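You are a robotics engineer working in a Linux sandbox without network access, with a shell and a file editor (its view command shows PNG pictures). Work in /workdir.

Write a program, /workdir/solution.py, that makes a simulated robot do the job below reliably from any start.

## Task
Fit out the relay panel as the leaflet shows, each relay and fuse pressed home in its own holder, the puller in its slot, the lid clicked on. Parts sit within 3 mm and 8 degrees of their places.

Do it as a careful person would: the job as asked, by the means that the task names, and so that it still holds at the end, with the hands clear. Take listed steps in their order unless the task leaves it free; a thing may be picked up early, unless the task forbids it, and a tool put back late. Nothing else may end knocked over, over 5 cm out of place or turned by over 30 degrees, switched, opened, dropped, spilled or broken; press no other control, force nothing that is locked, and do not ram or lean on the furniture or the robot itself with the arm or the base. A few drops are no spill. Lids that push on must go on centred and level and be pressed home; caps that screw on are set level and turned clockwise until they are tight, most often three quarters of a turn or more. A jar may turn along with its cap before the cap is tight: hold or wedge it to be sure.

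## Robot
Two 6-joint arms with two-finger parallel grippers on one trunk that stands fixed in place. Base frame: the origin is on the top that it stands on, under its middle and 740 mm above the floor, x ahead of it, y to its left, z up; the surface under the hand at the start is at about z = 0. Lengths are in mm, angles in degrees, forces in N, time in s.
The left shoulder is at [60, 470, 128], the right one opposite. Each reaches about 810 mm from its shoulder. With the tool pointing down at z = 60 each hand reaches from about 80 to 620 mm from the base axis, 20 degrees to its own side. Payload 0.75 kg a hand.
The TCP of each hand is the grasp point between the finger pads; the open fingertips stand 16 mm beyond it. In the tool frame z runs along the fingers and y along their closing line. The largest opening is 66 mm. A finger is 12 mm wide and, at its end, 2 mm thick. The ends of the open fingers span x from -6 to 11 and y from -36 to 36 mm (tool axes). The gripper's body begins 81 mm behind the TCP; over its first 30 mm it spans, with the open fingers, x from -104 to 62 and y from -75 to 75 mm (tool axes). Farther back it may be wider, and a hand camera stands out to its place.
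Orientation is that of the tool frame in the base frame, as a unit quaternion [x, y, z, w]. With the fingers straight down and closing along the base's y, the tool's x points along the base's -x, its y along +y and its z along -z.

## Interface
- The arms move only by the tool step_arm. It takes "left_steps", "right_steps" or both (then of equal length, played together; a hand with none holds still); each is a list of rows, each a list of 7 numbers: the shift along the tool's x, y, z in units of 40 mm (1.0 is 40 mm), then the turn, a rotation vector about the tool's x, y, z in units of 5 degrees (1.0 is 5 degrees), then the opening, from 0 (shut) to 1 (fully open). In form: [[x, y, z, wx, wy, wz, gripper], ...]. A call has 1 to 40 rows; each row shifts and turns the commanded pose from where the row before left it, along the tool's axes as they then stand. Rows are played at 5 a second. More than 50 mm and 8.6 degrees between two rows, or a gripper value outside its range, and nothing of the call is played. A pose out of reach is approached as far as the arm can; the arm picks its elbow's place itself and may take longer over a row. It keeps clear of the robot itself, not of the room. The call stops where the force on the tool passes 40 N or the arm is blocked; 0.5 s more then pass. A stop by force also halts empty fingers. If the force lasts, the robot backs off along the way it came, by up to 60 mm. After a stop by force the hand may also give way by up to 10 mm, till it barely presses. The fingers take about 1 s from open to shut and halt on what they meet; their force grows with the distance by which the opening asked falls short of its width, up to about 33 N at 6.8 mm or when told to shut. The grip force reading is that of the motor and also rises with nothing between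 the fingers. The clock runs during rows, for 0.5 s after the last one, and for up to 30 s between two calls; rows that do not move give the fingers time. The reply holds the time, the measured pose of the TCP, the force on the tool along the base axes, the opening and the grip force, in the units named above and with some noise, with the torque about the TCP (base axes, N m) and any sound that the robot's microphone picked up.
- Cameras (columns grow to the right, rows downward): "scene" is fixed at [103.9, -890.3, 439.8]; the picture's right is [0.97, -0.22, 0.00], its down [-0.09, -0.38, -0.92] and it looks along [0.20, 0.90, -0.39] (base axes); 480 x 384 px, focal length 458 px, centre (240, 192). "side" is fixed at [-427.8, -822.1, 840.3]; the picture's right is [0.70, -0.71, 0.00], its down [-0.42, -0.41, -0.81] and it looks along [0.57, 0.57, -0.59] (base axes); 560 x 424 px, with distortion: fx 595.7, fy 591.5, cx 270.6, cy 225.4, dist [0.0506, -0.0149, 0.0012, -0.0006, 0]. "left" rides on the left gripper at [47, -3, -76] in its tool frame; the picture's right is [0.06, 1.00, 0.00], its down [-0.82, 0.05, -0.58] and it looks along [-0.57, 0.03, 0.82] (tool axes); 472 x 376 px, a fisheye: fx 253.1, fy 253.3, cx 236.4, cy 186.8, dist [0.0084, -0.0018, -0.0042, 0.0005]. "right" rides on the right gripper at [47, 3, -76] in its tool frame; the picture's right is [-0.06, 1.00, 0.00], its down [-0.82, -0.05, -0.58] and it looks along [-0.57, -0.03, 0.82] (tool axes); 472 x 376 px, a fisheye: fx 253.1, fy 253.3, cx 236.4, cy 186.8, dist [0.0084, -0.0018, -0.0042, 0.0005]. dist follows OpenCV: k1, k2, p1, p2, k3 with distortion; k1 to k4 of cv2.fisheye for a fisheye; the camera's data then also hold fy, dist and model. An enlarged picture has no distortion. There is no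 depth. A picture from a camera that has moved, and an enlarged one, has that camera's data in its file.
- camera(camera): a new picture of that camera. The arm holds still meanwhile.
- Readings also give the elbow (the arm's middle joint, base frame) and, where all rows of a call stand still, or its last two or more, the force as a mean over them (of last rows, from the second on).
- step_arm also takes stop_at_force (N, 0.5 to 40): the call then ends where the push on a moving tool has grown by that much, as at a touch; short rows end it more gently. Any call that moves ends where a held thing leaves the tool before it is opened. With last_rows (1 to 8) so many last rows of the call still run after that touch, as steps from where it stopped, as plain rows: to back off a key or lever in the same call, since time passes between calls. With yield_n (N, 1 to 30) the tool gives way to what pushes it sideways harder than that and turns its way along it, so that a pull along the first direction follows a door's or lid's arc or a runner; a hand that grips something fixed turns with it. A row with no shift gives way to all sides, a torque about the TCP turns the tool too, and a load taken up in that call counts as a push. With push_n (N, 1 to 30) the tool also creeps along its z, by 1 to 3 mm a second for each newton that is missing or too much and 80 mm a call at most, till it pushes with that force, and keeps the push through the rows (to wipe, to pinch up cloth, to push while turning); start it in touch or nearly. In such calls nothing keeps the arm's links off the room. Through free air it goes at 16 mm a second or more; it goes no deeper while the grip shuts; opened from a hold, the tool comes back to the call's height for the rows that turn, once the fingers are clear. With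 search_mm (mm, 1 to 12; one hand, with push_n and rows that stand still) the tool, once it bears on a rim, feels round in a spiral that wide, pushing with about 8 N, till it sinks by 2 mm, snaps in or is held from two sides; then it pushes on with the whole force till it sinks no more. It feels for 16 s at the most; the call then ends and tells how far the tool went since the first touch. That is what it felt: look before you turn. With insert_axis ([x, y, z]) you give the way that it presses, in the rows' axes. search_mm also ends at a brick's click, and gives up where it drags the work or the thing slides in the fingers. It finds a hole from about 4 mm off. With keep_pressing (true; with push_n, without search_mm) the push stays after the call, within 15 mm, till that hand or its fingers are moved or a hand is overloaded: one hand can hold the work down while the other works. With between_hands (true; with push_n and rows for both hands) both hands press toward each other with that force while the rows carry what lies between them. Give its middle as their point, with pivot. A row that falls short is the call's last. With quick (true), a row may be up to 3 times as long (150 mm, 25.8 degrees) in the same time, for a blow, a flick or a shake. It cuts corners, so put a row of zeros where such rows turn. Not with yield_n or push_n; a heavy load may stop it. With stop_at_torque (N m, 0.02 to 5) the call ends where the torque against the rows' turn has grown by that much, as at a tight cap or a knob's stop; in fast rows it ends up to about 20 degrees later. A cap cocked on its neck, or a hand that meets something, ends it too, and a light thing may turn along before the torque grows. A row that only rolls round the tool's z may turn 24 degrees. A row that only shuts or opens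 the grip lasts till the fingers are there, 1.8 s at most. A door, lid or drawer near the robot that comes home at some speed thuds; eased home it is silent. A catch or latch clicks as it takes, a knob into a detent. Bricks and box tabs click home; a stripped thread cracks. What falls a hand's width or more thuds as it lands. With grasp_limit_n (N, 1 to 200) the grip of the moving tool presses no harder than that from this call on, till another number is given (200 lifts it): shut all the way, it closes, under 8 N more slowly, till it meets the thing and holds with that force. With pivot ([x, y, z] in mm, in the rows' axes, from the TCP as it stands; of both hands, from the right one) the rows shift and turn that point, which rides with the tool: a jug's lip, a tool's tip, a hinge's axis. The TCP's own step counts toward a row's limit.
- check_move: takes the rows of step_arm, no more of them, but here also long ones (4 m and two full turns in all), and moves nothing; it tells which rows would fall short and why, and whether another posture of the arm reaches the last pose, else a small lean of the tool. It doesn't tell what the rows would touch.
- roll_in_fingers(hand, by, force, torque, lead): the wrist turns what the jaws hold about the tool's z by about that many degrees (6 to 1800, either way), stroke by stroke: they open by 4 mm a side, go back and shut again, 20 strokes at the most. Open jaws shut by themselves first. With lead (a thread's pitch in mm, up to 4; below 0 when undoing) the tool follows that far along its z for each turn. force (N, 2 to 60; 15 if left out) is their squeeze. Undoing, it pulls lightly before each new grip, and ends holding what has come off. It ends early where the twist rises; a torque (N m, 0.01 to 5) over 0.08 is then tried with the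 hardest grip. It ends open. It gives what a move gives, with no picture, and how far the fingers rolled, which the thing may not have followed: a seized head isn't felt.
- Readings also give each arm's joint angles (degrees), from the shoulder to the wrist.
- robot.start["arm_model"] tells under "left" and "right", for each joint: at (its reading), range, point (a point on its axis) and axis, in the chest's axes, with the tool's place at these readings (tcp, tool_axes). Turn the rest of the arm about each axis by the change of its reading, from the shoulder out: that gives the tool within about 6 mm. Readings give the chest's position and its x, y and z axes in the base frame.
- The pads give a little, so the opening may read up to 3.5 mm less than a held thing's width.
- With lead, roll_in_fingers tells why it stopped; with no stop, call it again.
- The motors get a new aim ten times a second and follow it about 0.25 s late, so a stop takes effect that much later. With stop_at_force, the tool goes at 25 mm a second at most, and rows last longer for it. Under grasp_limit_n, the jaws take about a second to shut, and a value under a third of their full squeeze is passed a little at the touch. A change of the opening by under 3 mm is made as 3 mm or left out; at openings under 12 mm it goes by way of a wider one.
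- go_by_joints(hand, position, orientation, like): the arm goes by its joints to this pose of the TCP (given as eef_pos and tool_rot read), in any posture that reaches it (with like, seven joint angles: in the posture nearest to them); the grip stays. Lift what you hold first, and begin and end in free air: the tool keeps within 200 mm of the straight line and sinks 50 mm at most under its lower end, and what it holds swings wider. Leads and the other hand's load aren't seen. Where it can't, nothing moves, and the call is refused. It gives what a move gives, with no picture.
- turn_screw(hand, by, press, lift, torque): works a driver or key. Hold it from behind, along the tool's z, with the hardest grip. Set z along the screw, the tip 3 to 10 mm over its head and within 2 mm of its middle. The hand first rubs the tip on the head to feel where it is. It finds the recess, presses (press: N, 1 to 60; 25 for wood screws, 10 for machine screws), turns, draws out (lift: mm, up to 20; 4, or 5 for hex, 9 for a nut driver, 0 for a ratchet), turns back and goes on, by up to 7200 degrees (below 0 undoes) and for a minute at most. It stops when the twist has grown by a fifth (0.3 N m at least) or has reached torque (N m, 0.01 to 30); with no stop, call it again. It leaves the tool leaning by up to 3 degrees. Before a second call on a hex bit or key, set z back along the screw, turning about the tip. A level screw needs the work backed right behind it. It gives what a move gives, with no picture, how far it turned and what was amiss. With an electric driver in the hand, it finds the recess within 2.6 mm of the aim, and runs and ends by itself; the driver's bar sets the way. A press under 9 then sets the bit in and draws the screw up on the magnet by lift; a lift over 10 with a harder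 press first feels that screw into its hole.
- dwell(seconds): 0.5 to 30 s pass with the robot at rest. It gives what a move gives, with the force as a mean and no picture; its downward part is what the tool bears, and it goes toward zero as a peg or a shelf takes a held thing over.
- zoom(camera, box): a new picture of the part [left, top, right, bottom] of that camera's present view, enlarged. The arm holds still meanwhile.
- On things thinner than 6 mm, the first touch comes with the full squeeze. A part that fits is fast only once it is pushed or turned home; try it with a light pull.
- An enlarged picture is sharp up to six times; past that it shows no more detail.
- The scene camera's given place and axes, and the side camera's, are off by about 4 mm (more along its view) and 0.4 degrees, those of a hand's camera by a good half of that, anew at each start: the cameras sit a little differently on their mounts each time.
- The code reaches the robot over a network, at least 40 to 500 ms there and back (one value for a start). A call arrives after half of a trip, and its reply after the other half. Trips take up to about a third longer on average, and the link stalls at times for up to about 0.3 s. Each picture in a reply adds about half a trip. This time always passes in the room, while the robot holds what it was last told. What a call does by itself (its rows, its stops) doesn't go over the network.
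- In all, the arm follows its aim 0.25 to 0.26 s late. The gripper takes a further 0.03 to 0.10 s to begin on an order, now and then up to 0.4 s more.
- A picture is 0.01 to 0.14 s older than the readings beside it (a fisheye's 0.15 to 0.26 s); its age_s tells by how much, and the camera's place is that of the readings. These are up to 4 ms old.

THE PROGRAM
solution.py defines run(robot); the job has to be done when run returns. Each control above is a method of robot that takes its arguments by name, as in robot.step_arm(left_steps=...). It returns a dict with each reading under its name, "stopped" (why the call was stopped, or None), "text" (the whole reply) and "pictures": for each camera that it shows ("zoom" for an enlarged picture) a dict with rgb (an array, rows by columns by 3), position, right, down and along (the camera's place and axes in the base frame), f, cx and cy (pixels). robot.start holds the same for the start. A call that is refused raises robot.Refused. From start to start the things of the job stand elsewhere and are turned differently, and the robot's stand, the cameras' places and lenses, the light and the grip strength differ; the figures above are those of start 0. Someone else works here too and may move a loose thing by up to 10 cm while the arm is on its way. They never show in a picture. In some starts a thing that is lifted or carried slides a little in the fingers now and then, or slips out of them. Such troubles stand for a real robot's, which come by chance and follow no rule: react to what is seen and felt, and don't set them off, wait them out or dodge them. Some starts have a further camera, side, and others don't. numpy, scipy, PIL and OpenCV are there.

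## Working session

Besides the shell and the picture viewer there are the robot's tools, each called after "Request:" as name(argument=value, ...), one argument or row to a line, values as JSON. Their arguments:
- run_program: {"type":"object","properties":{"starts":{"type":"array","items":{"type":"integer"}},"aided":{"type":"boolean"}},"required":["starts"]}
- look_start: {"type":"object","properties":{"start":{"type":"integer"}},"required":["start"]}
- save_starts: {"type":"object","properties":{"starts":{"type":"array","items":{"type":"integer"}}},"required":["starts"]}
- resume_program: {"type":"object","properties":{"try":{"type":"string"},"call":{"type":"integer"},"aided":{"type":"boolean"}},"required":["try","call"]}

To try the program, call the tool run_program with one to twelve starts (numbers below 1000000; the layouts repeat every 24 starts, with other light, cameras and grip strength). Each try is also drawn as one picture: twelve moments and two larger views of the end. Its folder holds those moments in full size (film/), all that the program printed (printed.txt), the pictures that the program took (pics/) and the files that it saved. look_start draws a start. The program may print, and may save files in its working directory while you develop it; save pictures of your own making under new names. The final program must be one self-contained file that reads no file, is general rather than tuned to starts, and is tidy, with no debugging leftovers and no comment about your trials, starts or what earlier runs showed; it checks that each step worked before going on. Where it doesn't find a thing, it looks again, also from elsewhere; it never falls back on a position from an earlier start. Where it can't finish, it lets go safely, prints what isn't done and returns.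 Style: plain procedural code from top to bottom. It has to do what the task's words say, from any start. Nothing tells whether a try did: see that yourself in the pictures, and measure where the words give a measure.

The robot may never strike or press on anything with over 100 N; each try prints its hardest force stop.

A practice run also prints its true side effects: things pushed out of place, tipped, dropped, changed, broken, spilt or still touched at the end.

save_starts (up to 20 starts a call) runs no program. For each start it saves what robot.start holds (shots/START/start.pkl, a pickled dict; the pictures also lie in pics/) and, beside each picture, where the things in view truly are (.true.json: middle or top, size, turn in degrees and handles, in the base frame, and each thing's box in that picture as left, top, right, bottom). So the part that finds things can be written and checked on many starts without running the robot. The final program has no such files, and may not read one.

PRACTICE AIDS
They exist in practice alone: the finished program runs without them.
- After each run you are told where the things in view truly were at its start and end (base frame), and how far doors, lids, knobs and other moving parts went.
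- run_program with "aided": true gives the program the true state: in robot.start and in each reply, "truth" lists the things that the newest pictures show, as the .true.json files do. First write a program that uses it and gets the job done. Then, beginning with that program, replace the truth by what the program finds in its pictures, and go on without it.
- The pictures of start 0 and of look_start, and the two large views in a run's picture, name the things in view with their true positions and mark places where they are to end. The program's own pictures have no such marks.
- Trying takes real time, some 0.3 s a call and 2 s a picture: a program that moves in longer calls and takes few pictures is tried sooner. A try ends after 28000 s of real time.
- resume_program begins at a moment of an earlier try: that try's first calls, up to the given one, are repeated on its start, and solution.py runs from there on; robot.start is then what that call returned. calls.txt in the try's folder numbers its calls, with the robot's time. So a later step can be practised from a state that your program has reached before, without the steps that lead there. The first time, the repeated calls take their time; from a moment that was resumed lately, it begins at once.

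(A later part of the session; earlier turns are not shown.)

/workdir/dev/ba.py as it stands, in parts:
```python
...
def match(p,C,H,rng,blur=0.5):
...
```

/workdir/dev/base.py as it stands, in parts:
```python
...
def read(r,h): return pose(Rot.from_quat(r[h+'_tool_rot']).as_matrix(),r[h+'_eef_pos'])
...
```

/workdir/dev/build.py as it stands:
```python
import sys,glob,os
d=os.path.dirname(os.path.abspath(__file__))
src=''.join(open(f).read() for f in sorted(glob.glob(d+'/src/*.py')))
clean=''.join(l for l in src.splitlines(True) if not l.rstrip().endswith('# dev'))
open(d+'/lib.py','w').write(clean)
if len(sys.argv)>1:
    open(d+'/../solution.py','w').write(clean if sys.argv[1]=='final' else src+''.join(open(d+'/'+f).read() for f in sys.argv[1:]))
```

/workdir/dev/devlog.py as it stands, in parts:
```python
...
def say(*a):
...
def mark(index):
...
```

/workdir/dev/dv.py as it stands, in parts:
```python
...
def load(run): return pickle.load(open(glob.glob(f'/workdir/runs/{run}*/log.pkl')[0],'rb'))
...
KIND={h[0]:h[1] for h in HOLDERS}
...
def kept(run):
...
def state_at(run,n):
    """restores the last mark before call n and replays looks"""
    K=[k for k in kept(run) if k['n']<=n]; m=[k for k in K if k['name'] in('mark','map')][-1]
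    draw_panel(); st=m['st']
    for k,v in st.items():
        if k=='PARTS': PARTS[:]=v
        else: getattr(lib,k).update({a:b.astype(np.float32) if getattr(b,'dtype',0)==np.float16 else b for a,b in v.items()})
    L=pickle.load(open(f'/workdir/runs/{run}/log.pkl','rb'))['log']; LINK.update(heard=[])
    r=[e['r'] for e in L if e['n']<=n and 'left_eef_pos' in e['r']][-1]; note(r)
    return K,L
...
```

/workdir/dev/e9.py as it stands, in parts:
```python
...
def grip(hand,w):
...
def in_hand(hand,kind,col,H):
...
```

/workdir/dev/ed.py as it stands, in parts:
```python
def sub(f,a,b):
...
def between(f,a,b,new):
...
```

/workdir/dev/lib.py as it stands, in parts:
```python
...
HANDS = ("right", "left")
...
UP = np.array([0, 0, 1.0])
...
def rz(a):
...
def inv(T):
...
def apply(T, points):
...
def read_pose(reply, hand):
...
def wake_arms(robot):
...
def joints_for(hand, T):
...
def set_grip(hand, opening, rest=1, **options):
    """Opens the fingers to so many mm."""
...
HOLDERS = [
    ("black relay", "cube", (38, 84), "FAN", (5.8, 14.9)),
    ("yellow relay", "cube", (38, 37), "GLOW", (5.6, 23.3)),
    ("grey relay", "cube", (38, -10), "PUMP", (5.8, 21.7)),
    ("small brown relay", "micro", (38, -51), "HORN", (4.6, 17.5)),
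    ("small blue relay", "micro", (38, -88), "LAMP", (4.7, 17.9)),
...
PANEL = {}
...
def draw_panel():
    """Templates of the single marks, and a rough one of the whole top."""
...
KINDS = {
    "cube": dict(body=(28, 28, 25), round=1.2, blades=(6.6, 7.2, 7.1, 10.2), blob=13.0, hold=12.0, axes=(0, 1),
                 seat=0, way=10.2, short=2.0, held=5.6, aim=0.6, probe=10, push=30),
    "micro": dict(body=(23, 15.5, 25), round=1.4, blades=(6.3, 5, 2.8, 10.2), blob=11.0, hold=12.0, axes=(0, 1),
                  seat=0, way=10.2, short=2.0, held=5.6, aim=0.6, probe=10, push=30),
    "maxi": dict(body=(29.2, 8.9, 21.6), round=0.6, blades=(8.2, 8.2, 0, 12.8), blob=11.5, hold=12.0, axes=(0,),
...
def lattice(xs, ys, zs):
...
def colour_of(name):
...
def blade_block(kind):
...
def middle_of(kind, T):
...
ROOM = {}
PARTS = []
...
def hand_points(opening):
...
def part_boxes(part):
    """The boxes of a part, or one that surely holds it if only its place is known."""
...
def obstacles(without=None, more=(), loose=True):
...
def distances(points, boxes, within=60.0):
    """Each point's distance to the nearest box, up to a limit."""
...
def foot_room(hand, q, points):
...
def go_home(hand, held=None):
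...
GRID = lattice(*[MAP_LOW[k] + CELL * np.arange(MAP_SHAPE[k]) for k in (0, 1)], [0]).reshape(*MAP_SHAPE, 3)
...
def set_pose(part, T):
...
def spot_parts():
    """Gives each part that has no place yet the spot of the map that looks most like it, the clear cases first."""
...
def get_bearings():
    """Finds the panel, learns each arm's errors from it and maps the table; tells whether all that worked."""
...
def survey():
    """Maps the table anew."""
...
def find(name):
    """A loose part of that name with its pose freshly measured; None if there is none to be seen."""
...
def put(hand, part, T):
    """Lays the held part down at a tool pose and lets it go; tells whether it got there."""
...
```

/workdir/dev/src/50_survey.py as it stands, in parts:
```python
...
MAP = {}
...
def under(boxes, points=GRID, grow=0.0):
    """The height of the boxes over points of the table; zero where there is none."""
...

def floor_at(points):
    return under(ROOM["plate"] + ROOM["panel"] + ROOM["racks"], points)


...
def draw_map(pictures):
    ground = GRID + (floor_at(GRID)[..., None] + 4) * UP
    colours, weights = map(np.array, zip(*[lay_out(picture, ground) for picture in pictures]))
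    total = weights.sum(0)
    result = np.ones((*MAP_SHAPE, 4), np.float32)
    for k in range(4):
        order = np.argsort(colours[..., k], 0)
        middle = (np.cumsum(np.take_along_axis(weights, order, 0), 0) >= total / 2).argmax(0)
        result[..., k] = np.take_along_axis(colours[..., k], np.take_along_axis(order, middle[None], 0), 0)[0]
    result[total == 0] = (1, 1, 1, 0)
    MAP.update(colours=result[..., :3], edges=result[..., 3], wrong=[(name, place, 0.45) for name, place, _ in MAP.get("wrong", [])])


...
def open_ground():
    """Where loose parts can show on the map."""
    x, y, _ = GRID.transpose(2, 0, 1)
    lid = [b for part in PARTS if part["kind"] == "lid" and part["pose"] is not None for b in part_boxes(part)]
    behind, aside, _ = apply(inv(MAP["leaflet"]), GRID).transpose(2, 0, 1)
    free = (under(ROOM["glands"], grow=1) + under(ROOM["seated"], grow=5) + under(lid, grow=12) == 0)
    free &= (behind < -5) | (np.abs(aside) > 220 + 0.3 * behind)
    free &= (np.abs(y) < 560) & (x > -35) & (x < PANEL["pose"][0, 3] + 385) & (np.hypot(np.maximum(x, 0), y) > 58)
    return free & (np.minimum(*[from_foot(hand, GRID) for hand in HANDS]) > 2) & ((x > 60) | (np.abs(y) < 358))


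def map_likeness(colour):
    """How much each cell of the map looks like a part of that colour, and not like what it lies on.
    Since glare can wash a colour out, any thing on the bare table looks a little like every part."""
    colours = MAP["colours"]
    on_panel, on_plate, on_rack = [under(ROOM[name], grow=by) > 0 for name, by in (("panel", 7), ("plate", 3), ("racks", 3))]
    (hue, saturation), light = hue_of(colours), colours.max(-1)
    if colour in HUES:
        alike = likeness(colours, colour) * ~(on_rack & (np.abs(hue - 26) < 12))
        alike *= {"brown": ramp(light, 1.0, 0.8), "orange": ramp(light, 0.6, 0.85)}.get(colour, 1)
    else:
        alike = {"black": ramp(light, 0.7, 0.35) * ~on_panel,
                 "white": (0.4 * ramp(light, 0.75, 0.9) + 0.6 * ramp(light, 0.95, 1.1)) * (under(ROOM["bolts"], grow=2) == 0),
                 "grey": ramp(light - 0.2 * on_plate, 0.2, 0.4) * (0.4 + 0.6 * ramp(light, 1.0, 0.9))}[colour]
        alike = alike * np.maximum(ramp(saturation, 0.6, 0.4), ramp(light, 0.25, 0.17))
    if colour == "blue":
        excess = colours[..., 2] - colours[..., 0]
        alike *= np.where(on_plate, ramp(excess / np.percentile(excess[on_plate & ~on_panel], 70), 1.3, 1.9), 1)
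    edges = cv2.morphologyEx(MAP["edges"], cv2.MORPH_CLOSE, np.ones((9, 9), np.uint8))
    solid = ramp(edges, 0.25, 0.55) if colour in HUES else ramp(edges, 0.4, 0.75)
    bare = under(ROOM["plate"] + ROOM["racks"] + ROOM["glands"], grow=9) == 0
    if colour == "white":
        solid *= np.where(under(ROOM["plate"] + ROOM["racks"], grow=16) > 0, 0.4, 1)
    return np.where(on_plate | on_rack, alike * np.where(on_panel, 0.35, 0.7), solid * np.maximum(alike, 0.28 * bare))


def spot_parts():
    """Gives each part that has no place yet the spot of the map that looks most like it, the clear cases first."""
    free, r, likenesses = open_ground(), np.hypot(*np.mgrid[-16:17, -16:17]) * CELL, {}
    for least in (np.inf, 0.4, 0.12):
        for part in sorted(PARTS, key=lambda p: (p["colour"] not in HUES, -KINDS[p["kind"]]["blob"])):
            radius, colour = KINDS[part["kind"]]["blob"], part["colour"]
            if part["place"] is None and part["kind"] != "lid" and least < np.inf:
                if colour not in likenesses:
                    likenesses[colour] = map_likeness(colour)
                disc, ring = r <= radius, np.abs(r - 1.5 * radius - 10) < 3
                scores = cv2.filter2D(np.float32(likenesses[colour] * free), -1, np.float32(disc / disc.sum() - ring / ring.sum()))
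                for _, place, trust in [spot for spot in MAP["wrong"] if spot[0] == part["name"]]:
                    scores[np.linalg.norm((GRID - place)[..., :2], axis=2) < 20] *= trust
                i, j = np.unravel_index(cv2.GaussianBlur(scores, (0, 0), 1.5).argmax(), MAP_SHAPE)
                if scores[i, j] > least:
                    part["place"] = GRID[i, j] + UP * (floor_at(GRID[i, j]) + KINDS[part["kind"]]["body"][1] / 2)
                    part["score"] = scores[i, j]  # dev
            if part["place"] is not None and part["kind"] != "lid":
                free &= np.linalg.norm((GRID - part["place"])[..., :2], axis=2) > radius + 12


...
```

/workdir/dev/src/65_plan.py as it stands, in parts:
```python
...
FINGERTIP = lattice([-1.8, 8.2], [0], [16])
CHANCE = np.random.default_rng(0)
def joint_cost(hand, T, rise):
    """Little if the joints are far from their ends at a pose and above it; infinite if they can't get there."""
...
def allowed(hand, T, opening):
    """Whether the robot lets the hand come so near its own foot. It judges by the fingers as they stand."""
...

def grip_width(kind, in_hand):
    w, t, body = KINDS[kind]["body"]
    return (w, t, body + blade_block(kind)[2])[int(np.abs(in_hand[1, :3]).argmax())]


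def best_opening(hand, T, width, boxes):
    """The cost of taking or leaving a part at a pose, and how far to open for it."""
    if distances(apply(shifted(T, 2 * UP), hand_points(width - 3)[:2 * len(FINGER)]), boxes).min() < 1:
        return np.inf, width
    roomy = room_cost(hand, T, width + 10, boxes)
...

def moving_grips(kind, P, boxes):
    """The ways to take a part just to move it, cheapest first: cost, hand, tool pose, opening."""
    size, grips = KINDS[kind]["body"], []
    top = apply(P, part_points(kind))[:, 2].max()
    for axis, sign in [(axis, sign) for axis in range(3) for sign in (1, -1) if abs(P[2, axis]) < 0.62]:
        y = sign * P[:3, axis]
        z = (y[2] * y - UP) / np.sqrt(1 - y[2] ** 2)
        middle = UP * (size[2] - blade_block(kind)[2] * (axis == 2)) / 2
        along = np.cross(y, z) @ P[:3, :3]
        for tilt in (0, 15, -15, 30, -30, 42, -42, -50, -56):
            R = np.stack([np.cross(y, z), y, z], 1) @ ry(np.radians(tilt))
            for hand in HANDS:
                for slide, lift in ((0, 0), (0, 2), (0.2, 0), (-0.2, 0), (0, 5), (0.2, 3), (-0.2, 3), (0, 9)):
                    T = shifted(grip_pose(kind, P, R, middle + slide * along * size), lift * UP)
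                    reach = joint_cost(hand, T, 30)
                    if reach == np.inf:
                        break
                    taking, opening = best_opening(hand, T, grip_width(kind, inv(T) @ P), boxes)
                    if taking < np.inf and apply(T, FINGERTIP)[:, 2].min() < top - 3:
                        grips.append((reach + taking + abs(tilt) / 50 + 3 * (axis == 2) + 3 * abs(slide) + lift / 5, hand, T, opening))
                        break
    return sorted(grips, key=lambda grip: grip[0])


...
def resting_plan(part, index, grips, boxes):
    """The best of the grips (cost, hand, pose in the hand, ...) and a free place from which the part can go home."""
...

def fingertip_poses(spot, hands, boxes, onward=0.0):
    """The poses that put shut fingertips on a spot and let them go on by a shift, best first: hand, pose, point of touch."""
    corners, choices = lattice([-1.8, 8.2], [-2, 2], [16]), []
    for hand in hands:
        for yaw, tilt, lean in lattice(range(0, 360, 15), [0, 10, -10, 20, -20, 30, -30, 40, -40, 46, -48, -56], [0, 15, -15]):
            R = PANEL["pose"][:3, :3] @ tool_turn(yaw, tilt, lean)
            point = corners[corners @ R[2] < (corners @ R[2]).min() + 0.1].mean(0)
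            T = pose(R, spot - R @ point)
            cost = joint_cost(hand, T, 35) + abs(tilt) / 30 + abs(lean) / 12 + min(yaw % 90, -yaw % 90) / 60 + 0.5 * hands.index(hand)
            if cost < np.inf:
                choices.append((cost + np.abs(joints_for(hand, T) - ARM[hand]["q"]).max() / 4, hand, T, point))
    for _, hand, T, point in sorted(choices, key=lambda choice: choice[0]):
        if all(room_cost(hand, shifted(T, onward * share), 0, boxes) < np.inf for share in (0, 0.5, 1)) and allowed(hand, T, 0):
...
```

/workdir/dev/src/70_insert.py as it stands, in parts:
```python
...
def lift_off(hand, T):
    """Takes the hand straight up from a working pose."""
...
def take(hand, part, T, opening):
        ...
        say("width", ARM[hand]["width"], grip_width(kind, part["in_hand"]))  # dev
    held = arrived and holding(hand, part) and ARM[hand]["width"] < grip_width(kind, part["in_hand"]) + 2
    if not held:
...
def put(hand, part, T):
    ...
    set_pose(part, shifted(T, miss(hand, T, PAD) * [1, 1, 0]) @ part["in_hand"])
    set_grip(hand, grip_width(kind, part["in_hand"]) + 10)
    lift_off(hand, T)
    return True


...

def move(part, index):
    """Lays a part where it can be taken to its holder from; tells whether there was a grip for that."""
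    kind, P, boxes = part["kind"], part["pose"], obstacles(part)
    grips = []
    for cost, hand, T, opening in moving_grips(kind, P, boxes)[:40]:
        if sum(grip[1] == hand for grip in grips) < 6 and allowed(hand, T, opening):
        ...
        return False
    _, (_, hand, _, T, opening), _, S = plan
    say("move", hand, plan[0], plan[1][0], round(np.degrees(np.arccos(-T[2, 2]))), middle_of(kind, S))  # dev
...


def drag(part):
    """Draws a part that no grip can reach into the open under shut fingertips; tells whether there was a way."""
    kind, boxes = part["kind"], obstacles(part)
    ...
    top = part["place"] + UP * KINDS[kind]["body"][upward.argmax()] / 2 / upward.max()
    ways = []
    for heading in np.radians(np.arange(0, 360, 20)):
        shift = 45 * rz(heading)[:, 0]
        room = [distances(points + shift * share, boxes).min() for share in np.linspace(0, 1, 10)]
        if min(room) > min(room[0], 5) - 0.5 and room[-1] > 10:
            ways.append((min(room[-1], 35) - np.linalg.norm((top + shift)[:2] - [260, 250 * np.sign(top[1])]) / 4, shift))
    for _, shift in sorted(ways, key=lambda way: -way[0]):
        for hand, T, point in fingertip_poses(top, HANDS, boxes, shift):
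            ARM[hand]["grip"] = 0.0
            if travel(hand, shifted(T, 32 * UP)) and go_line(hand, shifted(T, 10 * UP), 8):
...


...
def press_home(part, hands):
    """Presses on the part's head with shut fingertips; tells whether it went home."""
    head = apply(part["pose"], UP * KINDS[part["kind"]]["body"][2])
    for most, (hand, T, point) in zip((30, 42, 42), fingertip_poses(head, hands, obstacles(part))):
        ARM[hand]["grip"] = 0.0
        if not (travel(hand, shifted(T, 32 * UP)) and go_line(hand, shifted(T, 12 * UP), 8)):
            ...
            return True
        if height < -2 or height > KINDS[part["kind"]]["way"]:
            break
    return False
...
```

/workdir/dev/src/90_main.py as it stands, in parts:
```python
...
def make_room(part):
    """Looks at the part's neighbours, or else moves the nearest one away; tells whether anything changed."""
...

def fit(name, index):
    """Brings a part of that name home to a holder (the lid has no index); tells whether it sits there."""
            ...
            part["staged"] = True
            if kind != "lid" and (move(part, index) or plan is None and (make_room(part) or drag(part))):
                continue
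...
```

```bash
cd /workdir/dev; python3 - <<'EOF'
from ed import *
sub('65_plan.py','''def grip_width(kind, in_hand):
    w, t, body = KINDS[kind]["body"]
    return (w, t, body + blade_block(kind)[2])[int(np.abs(in_hand[1, :3]).argmax())]
''','''def grip_width(kind, in_hand):
    w, t, body = KINDS[kind]["body"]
    return (w, t, body + blade_block(kind)[2])[int(np.abs(in_hand[1, :3]).argmax())]


def corner_width(kind, in_hand):
    """The width over the corners of a part that lies askew between the fingers."""
    return max(grip_width(kind, in_hand), np.abs(in_hand[1, :3]) @ KINDS[kind]["body"])
''')
sub('65_plan.py','''def moving_grips(kind, P, boxes):''','''def moving_grips(kind, P, boxes, skews=(0,)):''')
sub('65_plan.py','''    for axis, sign in [(axis, sign) for axis in range(3) for sign in (1, -1) if abs(P[2, axis]) < 0.62]:
        y = sign * P[:3, axis]
''','''    for axis, sign, skew in [(a, sign, skew) for a in range(3) for sign in (1, -1) for skew in skews if abs(P[2, a]) < 0.62]:
        y = rz(np.radians(skew)) @ P[:3, axis] * sign
''')
sub('65_plan.py','''best_opening(hand, T, grip_width(kind, inv(T) @ P), boxes)
                    if taking < np.inf and apply(T, FINGERTIP)[:, 2].min() < top - 3:
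                        grips.append((reach + taking + abs(tilt) / 50 + 3 * (axis == 2) + 3 * abs(slide) + lift / 5, hand, T, opening))
''','''best_opening(hand, T, corner_width(kind, inv(T) @ P), boxes)
                    if taking < np.inf and apply(T, FINGERTIP)[:, 2].min() < top - 3:
                        dislike = abs(tilt) / 50 + 3 * (axis == 2) + 3 * abs(slide) + lift / 5 + abs(skew) / 8
                        grips.append((reach + taking + dislike, hand, T, opening))
''')
sub('70_insert.py','''ARM[hand]["width"] < grip_width(kind, part["in_hand"]) + 2''','''ARM[hand]["width"] < corner_width(kind, part["in_hand"]) + 2''')
sub('70_insert.py','''    set_grip(hand, grip_width(kind, part["in_hand"]) + 10)
    lift_off(hand, T)
    return True
''','''    set_grip(hand, corner_width(kind, part["in_hand"]) + 10)
    lift_off(hand, T)
    return True
''')
between('70_insert.py','''    grips = []
    for cost, hand, T, opening in moving_grips(kind, P, boxes)[:40]:''','''    _, (_, hand, _, T, opening), _, S = plan''','''    for skews, most in (((0,), 6), ((0,), 20), ((11, -11, 22, -22), 12)):
        grips = []
        for cost, hand, T, opening in moving_grips(kind, P, boxes, skews)[:60]:
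            if sum(grip[1] == hand for grip in grips) < most and allowed(hand, T, opening):
                grips.append((cost + CHANCE.uniform(0, part.get("failures", 0)), hand, inv(T) @ P, T, opening))
        plan = resting_plan(part, index, grips, boxes) if grips else None
        if plan is not None:
            break
    else:
        return False
''')
between('70_insert.py','''    ways = []
    for heading in np.radians(np.arange(0, 360, 20)):''','''    for _, shift in sorted(ways''','''    ways = []
    for heading in np.radians(np.arange(0, 360, 10)) if part["pose"][2, 2] > -0.7 else []:
        shift = 45 * rz(heading)[:, 0]
        room = np.array([distances(points + shift * share, boxes).min() for share in np.arange(28) / 9])
        room *= np.minimum.accumulate(room) > min(room[0], 5) - 0.5
        if room[9:].max() > 10:
            ways.append((min(room[9], 35) - np.linalg.norm((top + shift)[:2] - [260, 250 * np.sign(top[1])]) / 4
                         - 3 * np.argmax(room[9:] > 10), shift))
''')
sub('70_insert.py','''    """Draws a part that no grip can reach into the open under shut fingertips; tells whether there was a way."""''','''    """Draws a part that no grip can reach toward the open under shut fingertips; tells whether there was a way.
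    One that stands on its head is left alone, since the fingertips would wedge between its blades."""''')
EOF
python3 build.py devlog.py; cat > q8.py <<'EOF'
from dv import *
import time
def last_look(run,n):
    K,L=state_at(run,n); lk=[k for k in K if k['name']=='look' and k['found']][-1]
    kind,col,T=lk['found']; p=min([p for p in PARTS if (p['kind'],p['colour'])==(kind,col)],key=lambda p:np.linalg.norm(p['place']-T[:3,3]) if p['place'] is not None else 999); set_pose(p,T); return p
if __name__=='__main__':
  for run,n,i in (('037_start18',1014,10),('037_start41',879,9),('037_start28',1190,13),('036_start32',1240,13),('036_start32',1518,16),('036_start15',117,0),('036_start13',1434,16),('033_start10',71,0),('033_start0',655,6),('033_start11',1323,12)):
    p=last_look(run,n); b=obstacles(p); print(run,p['name'],p['place'].round())
    for skews,most in (((0,),6),((0,),20),((11,-11,22,-22),12)):
        t=time.time(); G=moving_grips(p['kind'],p['pose'],b,skews)
        if G:
            grips=[(c,h,inv(T)@p['pose'],T,o) for c,h,T,o in G[:most]]
            pl=resting_plan(p,i,grips,b)
            print('   ',skews,most,len(G),[(round(g[0],1),g[1][0],round(np.degrees(np.arccos(-g[2][2,2]))),round(g[3]),round(foot_room(g[1],joints_for(g[1],g[2]),hand_points(g[3])))) for g in G[:4]],pl and round(pl[0],1),round(time.time()-t,1))
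            if pl: break
EOF
python3 q8.py
```

```text
037_start18 small red fuse [328. 293.   2.]
    (11, -11, 22, -22) 12 1 [(np.float64(5.5), 'l', 0, 28, 124)] 8.3 1.6
037_start41 small orange fuse [ -2. 105.   2.]
    (11, -11, 22, -22) 12 2 [(np.float64(5.8), 'l', 56, 32, 202), (np.float64(8.9), 'l', 56, 29, 119)] 9.7 3.4
037_start28 small red fuse [366. 418.   6.]
    (0,) 6 20 [(np.float64(0.3), 'l', 0, 15, 123), (np.float64(0.4), 'l', 15, 15, 123), (np.float64(0.4), 'l', 15, 15, 123), (np.float64(0.6), 'l', 30, 15, 123)] None 3.8
    (0,) 20 20 [(np.float64(0.3), 'l', 0, 15, 123), (np.float64(0.4), 'l', 15, 15, 123), (np.float64(0.4), 'l', 15, 15, 123), (np.float64(0.6), 'l', 30, 15, 123)] 7.4 5.3
036_start32 small red fuse [177. 425.   2.]
    (0,) 6 3 [(np.float64(4.4), 'l', 30, 29, -1), (np.float64(4.5), 'l', 42, 29, 0), (np.float64(5.8), 'l', 30, 29, 2)] 7.5 2.0
036_start32 small blue fuse [ 381. -117.    3.]
    (11, -11, 22, -22) 12 1 [(np.float64(5.6), 'r', 51, 27, 274)] 8.5 2.3
036_start15 black relay [ 22. -83.  14.]
    (11, -11, 22, -22) 12 5 [(np.float64(6.6), 'r', 56, 41, 203), (np.float64(6.7), 'r', 50, 41, 204), (np.float64(6.8), 'r', 42, 41, 204), (np.float64(7.7), 'r', 56, 45, 115)] 11.3 3.6
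036_start13 small blue fuse [ 49. 334.   3.]
    (11, -11, 22, -22) 12 8 [(np.float64(7.2), 'l', 42, 29, 19), (np.float64(7.6), 'l', 30, 29, 10), (np.float64(7.9), 'l', 50, 29, 21), (np.float64(8.0), 'l', 30, 29, 13)] 11.8 2.4
033_start10 black relay [  67. -313.   14.]
    (11, -11, 22, -22) 12 12 [(np.float64(3.0), 'r', 30, 42, 34), (np.float64(3.6), 'r', 30, 42, 29), (np.float64(3.9), 'r', 30, 45, 21), (np.float64(4.2), 'r', 42, 42, 41)] 5.3 2.5
033_start0 large orange fuse [ 165. -376.    4.]
    (0,) 6 8 [(np.float64(1.4), 'r', 30, 39, 7), (np.float64(4.1), 'r', 30, 39, 10), (np.float64(6.0), 'r', 42, 44, 4), (np.float64(6.3), 'r', 50, 44, 6)] 9.5 3.1
033_start11 small yellow fuse [390.  22.   2.]
    (0,) 6 1 [(np.float64(3.0), 'l', 15, 29, 373)] 6.4 1.1
```

```bash
cd /workdir/dev; python3 - <<'EOF'
from ed import *
sub('70_insert.py','''def move(part, index):''','''def move(part, index, skews=(0,)):''')
between('70_insert.py','''    for skews, most in (((0,), 6)''','''    _, (_, hand, _, T, opening), _, S = plan''','''    choices = moving_grips(kind, P, boxes, skews)[:60]
    for most in (6, 20):
        grips = []
        for cost, hand, T, opening in choices:
            if sum(grip[1] == hand for grip in grips) < most and allowed(hand, T, opening):
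                grips.append((cost + CHANCE.uniform(0, part.get("failures", 0)), hand, inv(T) @ P, T, opening))
        plan = resting_plan(part, index, grips, boxes) if grips else None
        if plan is not None:
            break
    else:
        return False
''')
sub('90_main.py','''def fit(name, index):''','''def work_free(part, index):
    """Drags a part that no square grip reaches, or takes it askew, by turns; tells whether there was a way."""
    part["dragged"] = not part.get("dragged") and drag(part)
    return part["dragged"] or move(part, index, (11, -11, 22, -22)) or drag(part)


def fit(name, index):''')
sub('90_main.py','''(make_room(part) or drag(part))''','''(make_room(part) or work_free(part, index))''')
EOF
python3 build.py devlog.py; python3 sm.py 037; ./tr.sh 037_start19 15 75
```

```text
18 2:mDww 4:mSmDwp 10: 13: 15:mDSS 10: 13: 15:SS
19 14:mDwwwDwp 15:mDwXpXpSTS 16:mDwwwwp 15:SSmDwwp
20 0:mmmDwpSmmmmmmmmmmmm 1:mDXwp 3:mDwpp 4:SDwwwwwDwwwwwmDwwwwwwDwwwwwDwwwwwgDwwwwwwDwwmDwwwwwwDwwwwwwDwwwwwwgDwwwwwwDwwwww 5:mfmfmfmfmfgDfDfmfDfDfgmfmfmfmf 6: 7:mDDmDwPpmDwpSmDwpSmDwPpSmmDDwPpSm
21 3:SDwp 13:mDwwp 16:mXTLSDwp
22 12:mDwwww 13:mDwwwwwwDw 16:mDwXpp 17:mXTLSDwp
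23 0:mDwwwwwp 5:mmDw 6:mDwww 10:mDwwww 12:mXTLSDwww 15:mDDwp 16:mDwwp
28 7:DDwp 10:mXLSmDww 11:DDwp 12:XmDwp 13:gSS 13:
34 5:mXLSDDwp 6:mmmDwp 10:mDwwp 12:mXLSmDwp 15:mDSS 15:SS
39 4:Dwww 5:mDwwp 13:mDwwp
41 2:mDwww 9:gggggggggggSggggg 9:gggg
56 13:gmDwp 16:gDwp
57 5:mDDmDw 9:DDwp 16:Dwwwpp
1447 ===== 15 small white fuse
1452 see mini white 1.05 0.27 [117.3 96. 1.6]
1452 move right 5.25 1.73 30 [402. -216. 2.5]
1471 take right True [-0.3 0.2 1.4] 29.10
1484 see mini white 1.15 0.31 [401.6 -216.9 2.9]
1484 direct right 1.21 52
1495 take right True [0.4 -0.4 0.7] 29.10
1502 inspect True 1.03 [-0.2 -0.1 -0.2 0.7 -0. 0.1] [-0.1 0.1 -0.1]
1511 hover 8 [-0.1 -0.4 9.1] [-0.1 1.2 0.1]
1521 work [0.4, 0.2, -0.7, 4.7] [-0.5, 0.1, 0.6, 6.7] [-1.0, 0.3, 1.9, 10.2] [-0.9, 0.4, 3.1, 12.5] [-0.8, 0.5, 3.7, 14.7] [-0.7, 1.1, 5.0, 16.5]
1525 inspect True 0.93 [-0.1 -0.3 0.7 -0.7 -0. 0.1] [-0.1 0.2 -0.1]
1525 stands [-0.6 0.9 2.4 -2.1 -0. 0.3]
1549 STOP 41 N 
1549 press right 0 [1.7 1.9 2.1 2.2 2.2 2.4] [0.8 4.2 2.4] [-0.6 -0.5 1.6] []
1575 STOP 40 N 
1575 press right 0 [7.9 8. 8. 7.9 7.6 7.4] [-1.2 1.7 7.4] [-2.3 -1.7 -0.4] []
1582 see mini yellow 0.77 0.05 [259.2 37.4 37.2]
1584 see mini white 0.77 0.03 [254.4 27.8 43.9]
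1584 SURVEY
1586 SOUND heard: thud
1623 see maxi blue 0.84 0.06 [234.1 -62.1 3.6]
1625 see mini orange 0.69 0.05 [232.6 -100.6 -3.5]
1629 see mini white 0.48 0.02 [257.5 -79.9 6.8]
1631 see mini white 0.47 0.02 [251.4 -79.7 0.4]
1636 see mini blue 1.17 0.24 [383. 254. 2.8]
1641 see micro brown 0.61 0.01 [311.6 -102.6 6.7]
1643 see mini orange 0.52 0.00 [313.6 -100.1 17.3]
1648 see mini purple 1.13 0.30 [323. 542.2 2.7]
1648 SURVEY
1686 see mini white 0.43 0.05 [342.1 334. -1.]
1688 see mini white 0.43 0.00 [344.6 337.3 1.6]
1692 see mini white 0.35 0.05 [374.3 127.2 -1.6]
1694 see mini white 0.53 0.08 [370.5 112.4 13.3]
1698 see cube grey 0.46 0.01 [246.1 231. 0.6]
1700 see maxi blue 0.60 0.02 [252.1 205.4 2.2]
1700 ===== 16 small blue fuse
1704 see mini blue 1.16 0.24 [382.9 253.8 2.8]
1704 move left 4.24 0.03 0 [426. 276. 2.5]
1712 take left True [0.4 0.9 0.9] 29.10
1724 see mini blue 1.26 0.38 [424.2 276.7 2.9]
1724 direct left 1.89 52
1745 take left True [0.1 0. 1.3] 29.10
1752 inspect True 0.83 [-0.1 0.5 0.3 0.9 -0. 0.] [0.5 -0.4 -0.1]
1766 hover 13 [0.3 0.1 9.1] [0.4 1.2 -0.]
1776 work [0.1, 0.2, -0.1, 5.0] [0.0, 0.5, 1.1, 3.9] [0.1, 0.6, 1.3, 6.4] [-0.0, 0.6, 1.9, 10.0] [-0.1, 0.3, 3.4, 10.7] [-0.0, 0.9, 4.2, 13.5]
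1780 inspect True 0.70 [0.1 6.2 -2.4 10. -0.1 0.] [0.2 -0.4 0.1]
1780 stands [-0.2 7. -0. 8.8 -0.4 0.4]
1783 inspect True 0.92 [0.8 -3.4 1.3 -19.3 -0.1 0.1] [0.2 -0.5 -0.1]
1797 hover 12 [-0.9 0.2 8.7] [0.3 -0.2 0.3]
1804 work [0.3, -1.1, -1.9, 6.9] [0.5, -1.4, -1.9, 6.5] [0.5, -1.5, -1.9, 10.7] [0.4, 0.2, -1.4, 13.2] [0.4, 0.3, -1.3, 18.5]
1809 inspect True 0.88 [0. -1.4 0. -6. -0. -0.1] [0.2 -0.6 -0.3]
1819 hover 9 [-0.2 0.1 9.3] [-0.1 0. 0.2]
1831 work [-0.1, -0.6, 2.2, 5.5] [0.6, -0.8, 3.3, 8.2] [0.7, -0.9, 4.1, 10.6]
1835 inspect True 0.66 [-0.5 -1.5 2.2 15.1 0.1 -0.1] [0.2 -0.5 -0.3]
1835 stands [0.3 -1.6 5. 14.8 0.2 0.1]
1838 inspect True 0.91 [-0.3 -0.1 -0.1 -0.4 0. 0.1] [0.2 -0.3 -0.3]
1848 hover 8 [0.5 0. 9.8] [0.5 0.6 0.1]
1854 work [-0.2, -0.2, -0.8, 4.0] [-0.9, 0.4, 0.8, 6.6] [-0.1, 1.6, 2.6, 8.7] [-0.3, 2.7, 4.2, 11.2]
1858 inspect True 0.77 [-0.9 -3.3 1.6 -12.1 0.1 -0.] [0.3 -0.5 -0.]
1858 stands [-1. -1. 4.2 -13.4 0.2 0.4]
1876 SOUND heard: snap
1876 press left 0 [2.6 0.] [-0.6 3. 0.] [-0.2 -0.1 19.8] ['snap']
1877 ===== 17 small purple fuse
1881 see mini purple 1.11 0.26 [323.1 542.4 2.7]
1881 direct left 3.07 52
1897 take left True [-0. -0.5 1.3] 29.10
1904 inspect True 0.95 [-0.2 0.2 0.6 -1.8 0.2 -0.2] [0.4 -0.4 -0.3]
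1916 hover 11 [-0.1 0.2 8.5] [0.4 -0.9 -0.2]
1934 SOUND heard: snap
1934 work [0.1, -0.4, 0.5, 4.5] [-0.5, -0.5, 1.0, 7.4] [-0.2, 0.8, 3.1, 9.6] [-0.6, 0.7, 3.8, 14.4] [-0.2, 2.0, 7.3, 17.0]
1939 ===== 18 fuse puller
1943 upright puller 0.50 [0.3 -0.9 -0.2 0. -0. -0.4]
1943 direct left 0.95 0
1945 there 0.57 [0.9 -0.2 0.2]
1955 take left True [-0.4 0.4 0.7] 18
```

```bash
cd /workdir/dev; cat > q9.py <<'EOF'
import re,glob,numpy as np,collections,pickle
from dv import *
rows=[]
for d in sorted(glob.glob('/workdir/runs/03[67]_start*')):
    if d.endswith('037_start20'): continue
    L={e['n']:e for e in pickle.load(open(d+'/log.pkl','rb'))['log']}
    for l in open(d+'/trace.txt'):
        m=re.match(r'(\d+)/\S+ ===== (\S+)',l)
        if m: idx=m.group(2); kind='lid' if idx=='None' else HOLDERS[int(idx)][1]
        m=re.match(r'(\d+)/\S+ press (\w+) (\d+) \[(.*?)\] \[(.*?)\] \[(.*?)\] (.*)',l)
        if m:
            n=int(m.group(1)); R=read_pose(L[n]['r'],m.group(2))[:3,:3]; yaw=np.degrees(np.arctan2(R[0,1],R[1,1]))
            rows.append((kind,d[-11:],idx,m.group(2),int(m.group(3)),yaw,np.array(m.group(5).split(),float),np.array(m.group(6).split(),float),'snap' in m.group(7) or 'click' in m.group(7)))
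for kind in ('cube','micro','maxi','mini','lid'):
    a=[r for r in rows if r[0]==kind]
    if not a: continue
    off=np.array([r[6] for r in a]); print(kind,len(a),'fail',sum(not r[8] for r in a),'rms',np.sqrt((off**2).mean(0)),'max',np.abs(off).max(0),'tool y along panel y:',sum(abs(abs(r[5])-90)>45 for r in a))
    for r in a:
        if not r[8] or np.abs(r[6][:2]).max()>2.9: print('   ',*r[1:5],round(r[5]),r[6],r[7],r[8])
EOF
python3 q9.py
```

```text
cube 40 fail 0 rms [0.48 1.03 0.32] max [1.1 2.5 0.9] tool y along panel y: 37
micro 16 fail 0 rms [0.7  0.84 0.51] max [1.4 1.5 1.2] tool y along panel y: 13
maxi 58 fail 0 rms [0.54 0.57 0.46] max [1.4 1.1 1.1] tool y along panel y: 55
mini 131 fail 5 rms [0.53 1.03 0.89] max [1.3 4.2 7.4] tool y along panel y: 127
    036_start33 16 right 0 -1 [ 0.7 -1.7  3. ] [ 2.6  6.9 32. ] False
    037_start19 15 right 0 1 [0.8 4.2 2.4] [-0.6 -0.5  1.6] False
    037_start19 15 right 0 15 [-1.2  1.7  7.4] [-2.3 -1.7 -0.4] False
    037_start19 16 left 0 0 [-0.6  3.   0. ] [-0.2 -0.1 19.8] True
    037_start22 16 left 0 2 [0.  0.3 1. ] [-0.4 -0.7  0.8] False
    037_start57 16 right 0 -1 [1.  1.5 2.3] [ 7.6 16.2 34.4] False
```

```bash
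cd /workdir/dev; cat > q10.py <<'EOF'
import re,glob,collections,ast
from dv import *
S=collections.defaultdict(list)
for d in sorted(glob.glob('/workdir/runs/03[367]_start*')):
    if d.endswith('037_start20'): continue
    cur=None
    for l in open(d+'/trace.txt'):
        m=re.match(r'(\d+)/\S+ ===== (\S+)',l)
        if m: idx=m.group(2); kind='lid' if idx=='None' else HOLDERS[int(idx)][1]
        m=re.match(r'(\d+)/\S+ direct (\w+) (\S+) (\d+)',l)
        if m: cur=dict(run=d[-11:],n=m.group(1),hand=m.group(2),cost=float(m.group(3)),works=[]); S[kind,idx,cur['hand']].append(cur)
        if ' work ' in l: cur['works'].append([ast.literal_eval(x) for x in re.findall(r'\[.*?\]',l)])
for key in sorted(S,key=lambda k:(k[0],int(k[1]) if k[1]!='None' else 0,k[2])):
    a=[c for c in S[key] if c['works']]
    if a: print(key,len(a),'retries',[len(c['works']) for c in a if len(c['works'])>1],'end drift',np.mean([c['works'][0][-1][:2] for c in a if c['works'][0]],0).round(1),np.std([c['works'][0][-1][:2] for c in a if c['works'][0]],0).round(1))
EOF
python3 q10.py
```

```text
('cube', '0', 'left') 9 retries [] end drift [ 0.7 -0. ] [0.5 0.3]
('cube', '0', 'right') 25 retries [5] end drift [0.6 0.3] [0.4 0.6]
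('cube', '1', 'left') 1 retries [] end drift [ 0.5 -0.2] [0. 0.]
('cube', '1', 'right') 34 retries [] end drift [0.5 0.1] [0.3 0.3]
('cube', '2', 'left') 5 retries [] end drift [0.3 0. ] [0.3 0.3]
('cube', '2', 'right') 30 retries [2, 3] end drift [0.5 0.2] [0.3 0.4]
('lid', 'None', 'left') 23 retries [] end drift [-0.3 -0.1] [1.  0.6]
('maxi', '5', 'left') 30 retries [2, 2] end drift [0.1 0.1] [0.7 0.2]
('maxi', '5', 'right') 5 retries [] end drift [-0.1 -0.2] [0.4 0.3]
('maxi', '6', 'left') 19 retries [2, 3] end drift [-0.2 -0.1] [0.7 0.4]
('maxi', '6', 'right') 14 retries [2] end drift [-0.  -0.2] [0.5 0.3]
('maxi', '7', 'left') 14 retries [] end drift [-0.3 -0.1] [0.4 0.2]
('maxi', '7', 'right') 21 retries [2] end drift [0.3 0.1] [0.4 0.2]
('maxi', '8', 'left') 8 retries [2] end drift [-0.2  0. ] [0.3 0.3]
('maxi', '8', 'right') 26 retries [2] end drift [0.  0.1] [0.5 0.4]
('micro', '3', 'right') 35 retries [] end drift [0.3 0.3] [0.3 0.3]
('micro', '4', 'left') 1 retries [] end drift [-0.3  0. ] [0. 0.]
('micro', '4', 'right') 34 retries [2, 2, 2, 3] end drift [0.2 0.2] [0.3 0.5]
('mini', '9', 'left') 29 retries [2, 2] end drift [-0.1  1. ] [0.3 0.7]
('mini', '9', 'right') 4 retries [] end drift [0.3 0.6] [0.3 0.2]
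('mini', '10', 'left') 34 retries [3, 4, 2, 2] end drift [-0.3  1.2] [0.3 0.6]
('mini', '10', 'right') 1 retries [] end drift [-0.3  1.2] [0. 0.]
('mini', '11', 'left') 33 retries [2, 2, 2, 2] end drift [-0.2  0.9] [0.3 0.5]
('mini', '11', 'right') 3 retries [] end drift [0.4 0.7] [0.4 0.4]
('mini', '12', 'left') 29 retries [2, 2, 4] end drift [-0.   0.9] [0.4 0.6]
('mini', '12', 'right') 6 retries [3] end drift [0.3 1.2] [0.4 0.4]
('mini', '13', 'left') 28 retries [3, 2, 2, 6] end drift [-0.2  0.8] [0.3 0.6]
('mini', '13', 'right') 6 retries [2, 2] end drift [0.2 0.4] [0.3 0.6]
('mini', '14', 'left') 30 retries [2, 2] end drift [-0.1  0.7] [0.4 0.7]
('mini', '14', 'right') 6 retries [2, 3] end drift [0.  0.2] [0.4 0.5]
('mini', '15', 'left') 30 retries [] end drift [-0.1  1. ] [0.4 0.6]
('mini', '15', 'right') 4 retries [2] end drift [-0.1  1.2] [0.6 0.3]
('mini', '16', 'left') 26 retries [3, 4, 4, 2] end drift [-0.   0.6] [0.4 0.7]
('mini', '16', 'right') 11 retries [2, 2, 3] end drift [0.2 0.8] [0.4 0.8]
('mini', '17', 'left') 31 retries [2, 2] end drift [-0.1  0.7] [0.3 0.6]
('mini', '17', 'right') 5 retries [] end drift [0.4 0.4] [0.2 0.5]
('puller', '18', 'left') 32 retries [2, 3, 2] end drift [ 0.1 -0.1] [0.4 0.4]
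('puller', '18', 'right') 1 retries [] end drift [0.2 0.1] [0. 0.]
```

```bash
cd /workdir/dev; cat > q11.py <<'EOF'
import re,glob
from dv import *
for d in sorted(glob.glob('/workdir/runs/0[23][3-8]_start*')):
    if d.endswith('037_start20'): continue
    try: T=open(d+'/trace.txt').read().split('\n')
    except: continue
    if not any('left the tool' in l for l in T): continue
    L={e['n']:e for e in pickle.load(open(d+'/log.pkl','rb'))['log']}
    try: st=[k for k in kept(d.split('/')[-1]) if k['name']=='map'][0]['st']
    except: continue
    lid=[p for p in st['PARTS'] if p['kind']=='lid'][0]['pose']
    for i,l in enumerate(T):
        if 'left the tool' in l:
            n=int(l.split('/')[0]); h='left' if 'left_steps' in l else 'right'; p=np.array(L[n]['r'][h+'_eef_pos']); name=[x for x in T[i:i+5] if 'LOST' in x]
            name=name[0].split('LOST ')[1] if name else '?'
            col=colour_of(name) if name!='?' else '?'
            seen=[x for x in T[i:i+60] if re.search(rf'see {KIND.get(name,"zz")} {col} (1\.|0\.9)',x)]
            print(d[-11:],name,h[0],re.search(r'row \d+',l).group(0),len(L[n]['kw'][h+'_steps']),p.round(),'lid frame',apply(inv(lid),p)[:2].round() if lid is not None else '',seen[0][seen[0].index('['):] if seen else '-')
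EOF
python3 q11.py
```

```text
/026_start3 small blue fuse l row 8 9 [140. 163.  49.] lid frame [394. 288.] [412.7 239.1   3.1]
/026_start3 small purple fuse l row 11 14 [177. 166. 100.] lid frame [359. 278.] [135.6 209.6   3.1]
/033_start0 small red fuse r row 5 5 [ 358. -242.   22.] lid frame [-504. -223.] [126.  340.3   3. ]
033_start10 black relay r row 1 2 [ 394. -228.   62.] lid frame [-21. 578.] [ 394.1 -259.3   12.6]
033_start11 small blue fuse l row 6 15 [224. 318.  83.] lid frame [271.  84.] [104.9 276.8   3.4]
/033_start3 large green fuse r row 12 13 [ 450. -465.   60.] lid frame [-25. 848.] [ 456.8 -531.3    4.5]
/033_start4 large orange fuse r row 11 36 [ 298. -201.  142.] lid frame [-457.  244.] [ 253.3 -175.6   16.4]
036_start33 small green fuse l row 15 16 [417. 457.  53.] lid frame [-17. 123.] [313.6 528.3   2.5]
036_start33 lid l row 6 37 [508. 376. 244.] lid frame [3. 3.] -
037_start21 small blue fuse l row 32 32 [405. 263.  91.] lid frame [-108.  111.] [390.5 251.3   1.8]
037_start22 small purple fuse l row 13 21 [452. 233. 168.] lid frame [-220.  -23.] [490.8 243.4   3. ]
037_start23 small yellow fuse r row 31 40 [ 385. -228.  154.] lid frame [-477. -333.] [ 392.9 -211.8    2.1]
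037_start28 small red fuse l row 35 38 [364. 441. 113.] lid frame [168.  79.] [334.6 282.6   2. ]
037_start34 large blue fuse r row 4 4 [ 125. -202.   26.] lid frame [244. 629.] [ 125.7 -203.8    4.6]
037_start34 small yellow fuse l row 13 35 [399. 258.  84.] lid frame [113. 110.] [411.7 277.9   0.6]
```

```bash
cd /workdir/dev; cat n3.py; cp -r src src_ctx10a; python3 - <<'EOF'
from ed import *
sub('50_survey.py','''def floor_at(points):
    return under(ROOM["plate"] + ROOM["panel"] + ROOM["racks"], points)
''','''def lid_boxes():
    """The loose lid's handle and shell, once they are found."""
    return [b for part in PARTS if part["kind"] == "lid" and part["pose"] is not None for b in part_boxes(part)]


def floor_at(points):
    return np.maximum(under(ROOM["plate"] + ROOM["panel"] + ROOM["racks"], points), under(lid_boxes()[1:], points, -3))
''')
sub('50_survey.py','''    MAP.update(colours=result[..., :3], edges=result[..., 3], wrong=[(name, place, 0.45) for name, place, _ in MAP.get("wrong", [])])''',
'''    MAP.update(colours=result[..., :3], edges=result[..., 3], heights=ground[..., 2] - 4,
               wrong=[(name, place, 0.45) for name, place, _ in MAP.get("wrong", [])])''')
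sub('50_survey.py','''    lid = [b for part in PARTS if part["kind"] == "lid" and part["pose"] is not None for b in part_boxes(part)]
    behind,''','''    behind,''')
sub('50_survey.py','''under(lid, grow=12) == 0)
''','''under(lid_boxes()[:1], grow=14) == 0)
    free &= under(lid_boxes()[1:], grow=-3) < MAP["heights"] + 10
''')
between('50_survey.py','''    bare = under(ROOM["plate"] + ROOM["racks"] + ROOM["glands"], grow=9) == 0''','''def spot_parts''','''    by_lid, by_fixtures = under(lid_boxes(), grow=12) > 0, under(ROOM["plate"] + ROOM["racks"] + ROOM["glands"], grow=9) > 0
    solid *= np.where(by_lid, {"black": 0.5, "grey": 0.3, "white": 0.3}.get(colour, 0.7), 1)
    if colour == "white":
        solid *= np.where(under(ROOM["plate"] + ROOM["racks"], grow=16) > 0, 0.4, 1)
    loose = solid * np.maximum(alike, 0.28 * ~(by_lid | by_fixtures))
    return np.where(on_plate | on_rack, alike * np.where(on_panel, 0.35, 0.7), loose)


''')
sub('65_plan.py','''def fingertip_poses(spot, hands, boxes, onward=0.0):
    """The poses that put shut fingertips on a spot and let them go on by a shift, best first: hand, pose, point of touch."""''','''def fingertip_poses(spot, hands, boxes, onward=0.0, across=(0, 0, 0)):
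    """The poses that put shut fingertips on a spot and let them go on by a shift, best first: hand, pose, point of touch.
    The tips' long side is best laid across the given direction."""''')
sub('65_plan.py''','''            cost = joint_cost(hand, T, 35) + abs(tilt) / 30 + abs(lean) / 12 + min(yaw % 90, -yaw % 90) / 60 + 0.5 * hands.index(hand)
''','''            cost = joint_cost(hand, T, 35) + abs(tilt) / 30 + abs(lean) / 12 + min(yaw % 90, -yaw % 90) / 60
            cost += 0.5 * hands.index(hand) + 1.5 * abs(R[:, 0] @ across)
''')
sub('70_insert.py','''    head = apply(part["pose"], UP * KINDS[part["kind"]]["body"][2])
    for most, (hand, T, point) in zip((30, 42, 42), fingertip_poses(head, hands, obstacles(part))):
''','''    size, P = KINDS[part["kind"]], part["pose"]
    poses = fingertip_poses(apply(P, UP * size["body"][2]), hands, obstacles(part), across=P[:3, 0] * (size["body"][1] < 6))
    for most, (hand, T, point) in zip((size["push"], 36, 42), poses):
''')
sub('70_insert.py','''height > KINDS[part["kind"]]["way"]:
            break''','''height > size["way"]:
            break''')
EOF
python3 build.py devlog.py
```

```text
from n2 import *
import time
bad=0;tot=0; ims=[]; SC={}
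C=pickle.load(open('/tmp/cases.pkl','rb'))
for d,st,T in C:
    put(st); s=int(d.split('start')[1]); TT=truth(s)
    for p in PARTS:
        if p['kind'] not in('lid','puller'): p['place']=None; p['pose']=None
    t=time.time(); spot_parts(); t=time.time()-t; out=[]
    for p in PARTS:
        if p['kind'] in('lid','puller'): continue
        ref=[m for n,m in TT if n==p['name']]
        if p['name']=='small white fuse' and T.get(p['name']) is not None: ref=[T[p['name']]]
        SC.setdefault(p['name'],[]).append(p.get('score',0))
        if p['place'] is None: out.append((p['name'],None)); continue
        if ref and min(np.linalg.norm((p['place']-m)[:2]) for m in ref)>16 and not(p['name']=='small blue fuse'): out.append((p['name'],p['place'].round().tolist(),ref[0].round().tolist(),round(p.get('score',0),2)))
    print(d,'%.1f'%t,out)
for k,v in SC.items(): print(k,np.percentile(v,[0,10,50]))
```

```bash
cd /workdir/dev; cat > q12.py <<'EOF'
from n2 import *
import multiprocessing as mp
def one(d):
    run=d.split('/')[-1]; K=[k for k in kept(run) if k['name'] in('map','look')]; st=K[0]['st']; put(st)
    MAP['heights']=under(ROOM['plate']+ROOM['panel']+ROOM['racks'],GRID)
    first={}
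    for k in K:
        if k['name']=='look' and k['found']: first.setdefault(k['found'][:2],[]).append(middle_of(k['found'][0],k['found'][2]))
    old=[p['place'] for p in PARTS]
    for p in PARTS:
        if p['kind'] not in('lid','puller'): p['place']=None; p['pose']=None
    spot_parts(); out=[]
    for p,o in zip(PARTS,old):
        if p['kind'] in('lid','puller'): continue
        ok=lambda x:x is not None and any(np.linalg.norm((x-m)[:2])<18 for m in first.get((p['kind'],p['colour']),[]))
        if not ok(p['place']) or not ok(o): out.append(f"{p['colour']} {p['kind']} old {int(ok(o))} new {int(ok(p['place']))} {p.get('score',0):.2f}")
    return run+' '+' | '.join(out) if out else ''
if __name__=='__main__':
    with mp.Pool(2) as pool: print('\n'.join(x for x in pool.map(one,[d for d in sorted(glob.glob('/workdir/runs/03[67]_start*')) if not d.endswith('7_start20')]) if x))
EOF
time OMP_NUM_THREADS=1 python3 q12.py
```

```text
036_start12 blue micro old 0 new 0 0.85 | blue maxi old 0 new 0 0.94
036_start13 blue micro old 0 new 0 0.91 | blue maxi old 0 new 0 0.94 | orange maxi old 0 new 0 0.80 | orange mini old 0 new 0 0.80
036_start15 blue micro old 0 new 0 0.88 | blue maxi old 0 new 0 0.94
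036_start16 blue micro old 0 new 0 0.92 | blue maxi old 0 new 0 0.96
036_start17 yellow cube old 0 new 0 0.91 | brown micro old 0 new 0 0.28 | orange maxi old 0 new 0 0.87 | yellow mini old 0 new 0 0.63
036_start27 blue micro old 0 new 0 0.84 | blue maxi old 0 new 0 0.98
036_start32 blue micro old 0 new 0 0.87 | blue maxi old 0 new 0 0.90 | blue mini old 0 new 0 0.84
036_start33 blue micro old 0 new 0 0.92 | blue maxi old 0 new 0 0.98 | yellow mini old 0 new 0 0.50
037_start18 blue micro old 0 new 0 0.80 | blue maxi old 0 new 0 0.94
037_start19 green maxi old 0 new 0 0.80 | green mini old 0 new 0 0.78
037_start21 brown micro old 0 new 0 0.87
037_start22 blue micro old 0 new 0 0.88 | blue maxi old 0 new 0 0.93
037_start23 blue micro old 0 new 0 0.85 | blue maxi old 0 new 0 0.93
037_start34 blue micro old 0 new 0 0.87 | blue maxi old 0 new 0 0.91
037_start39 blue micro old 0 new 0 0.87 | blue maxi old 0 new 0 0.94
037_start56 blue micro old 0 new 0 0.86 | blue maxi old 0 new 0 0.90
037_start57 blue micro old 0 new 0 0.92 | blue maxi old 0 new 0 0.97
real	0m27.217s
user	0m49.498s
sys	0m1.897s
```

```bash
cd /workdir/dev; cat > e30.py <<'EOF'
def main(robot):
    global resting_spots
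    wake_arms(robot); draw_panel()
    PARTS[:] = [dict(name=name, kind=kind, colour=colour_of(name), place=None, pose=None) for name, kind, *_ in HOLDERS + [("lid", "lid")]]
    if not get_bearings(): print('no bearings'); return
    for index in (9, 10, 13):
        mark(index); fit(HOLDERS[index][0], index)
    real = resting_spots
    lid = [p for p in PARTS if p['kind'] == 'lid'][0]
    for index, xs in ((14, np.arange(50, 95, 5)), (15, -np.arange(50, 95, 5))):
        mark(index); part = find(HOLDERS[index][0])
        resting_spots = lambda part, boxes: apply(lid['pose'], lattice(xs, [-40, -30, 30, 40], [0]))
        say('ONLID', move(part, index)); resting_spots = real
        say('AT', part['place']); set_pose(part, None)
    survey()
    for index in (14, 15, 16):
        mark(index); fit(HOLDERS[index][0], index)
    for hand in HANDS: go_home(hand)
    print(sorted(PANEL['filled']))
EOF
python3 build.py devlog.py; time python3 fk.py 0 2>&1 | tail -5; python3 build.py devlog.py e30.py
```

```text
AP["heights"] + 10
                                              ~~~^^^^^^^^^^^
KeyError: 'heights'

calls 2 clock 0 real 4 cpu 4
real	0m4.155s
user	0m4.271s
sys	0m0.068s
```

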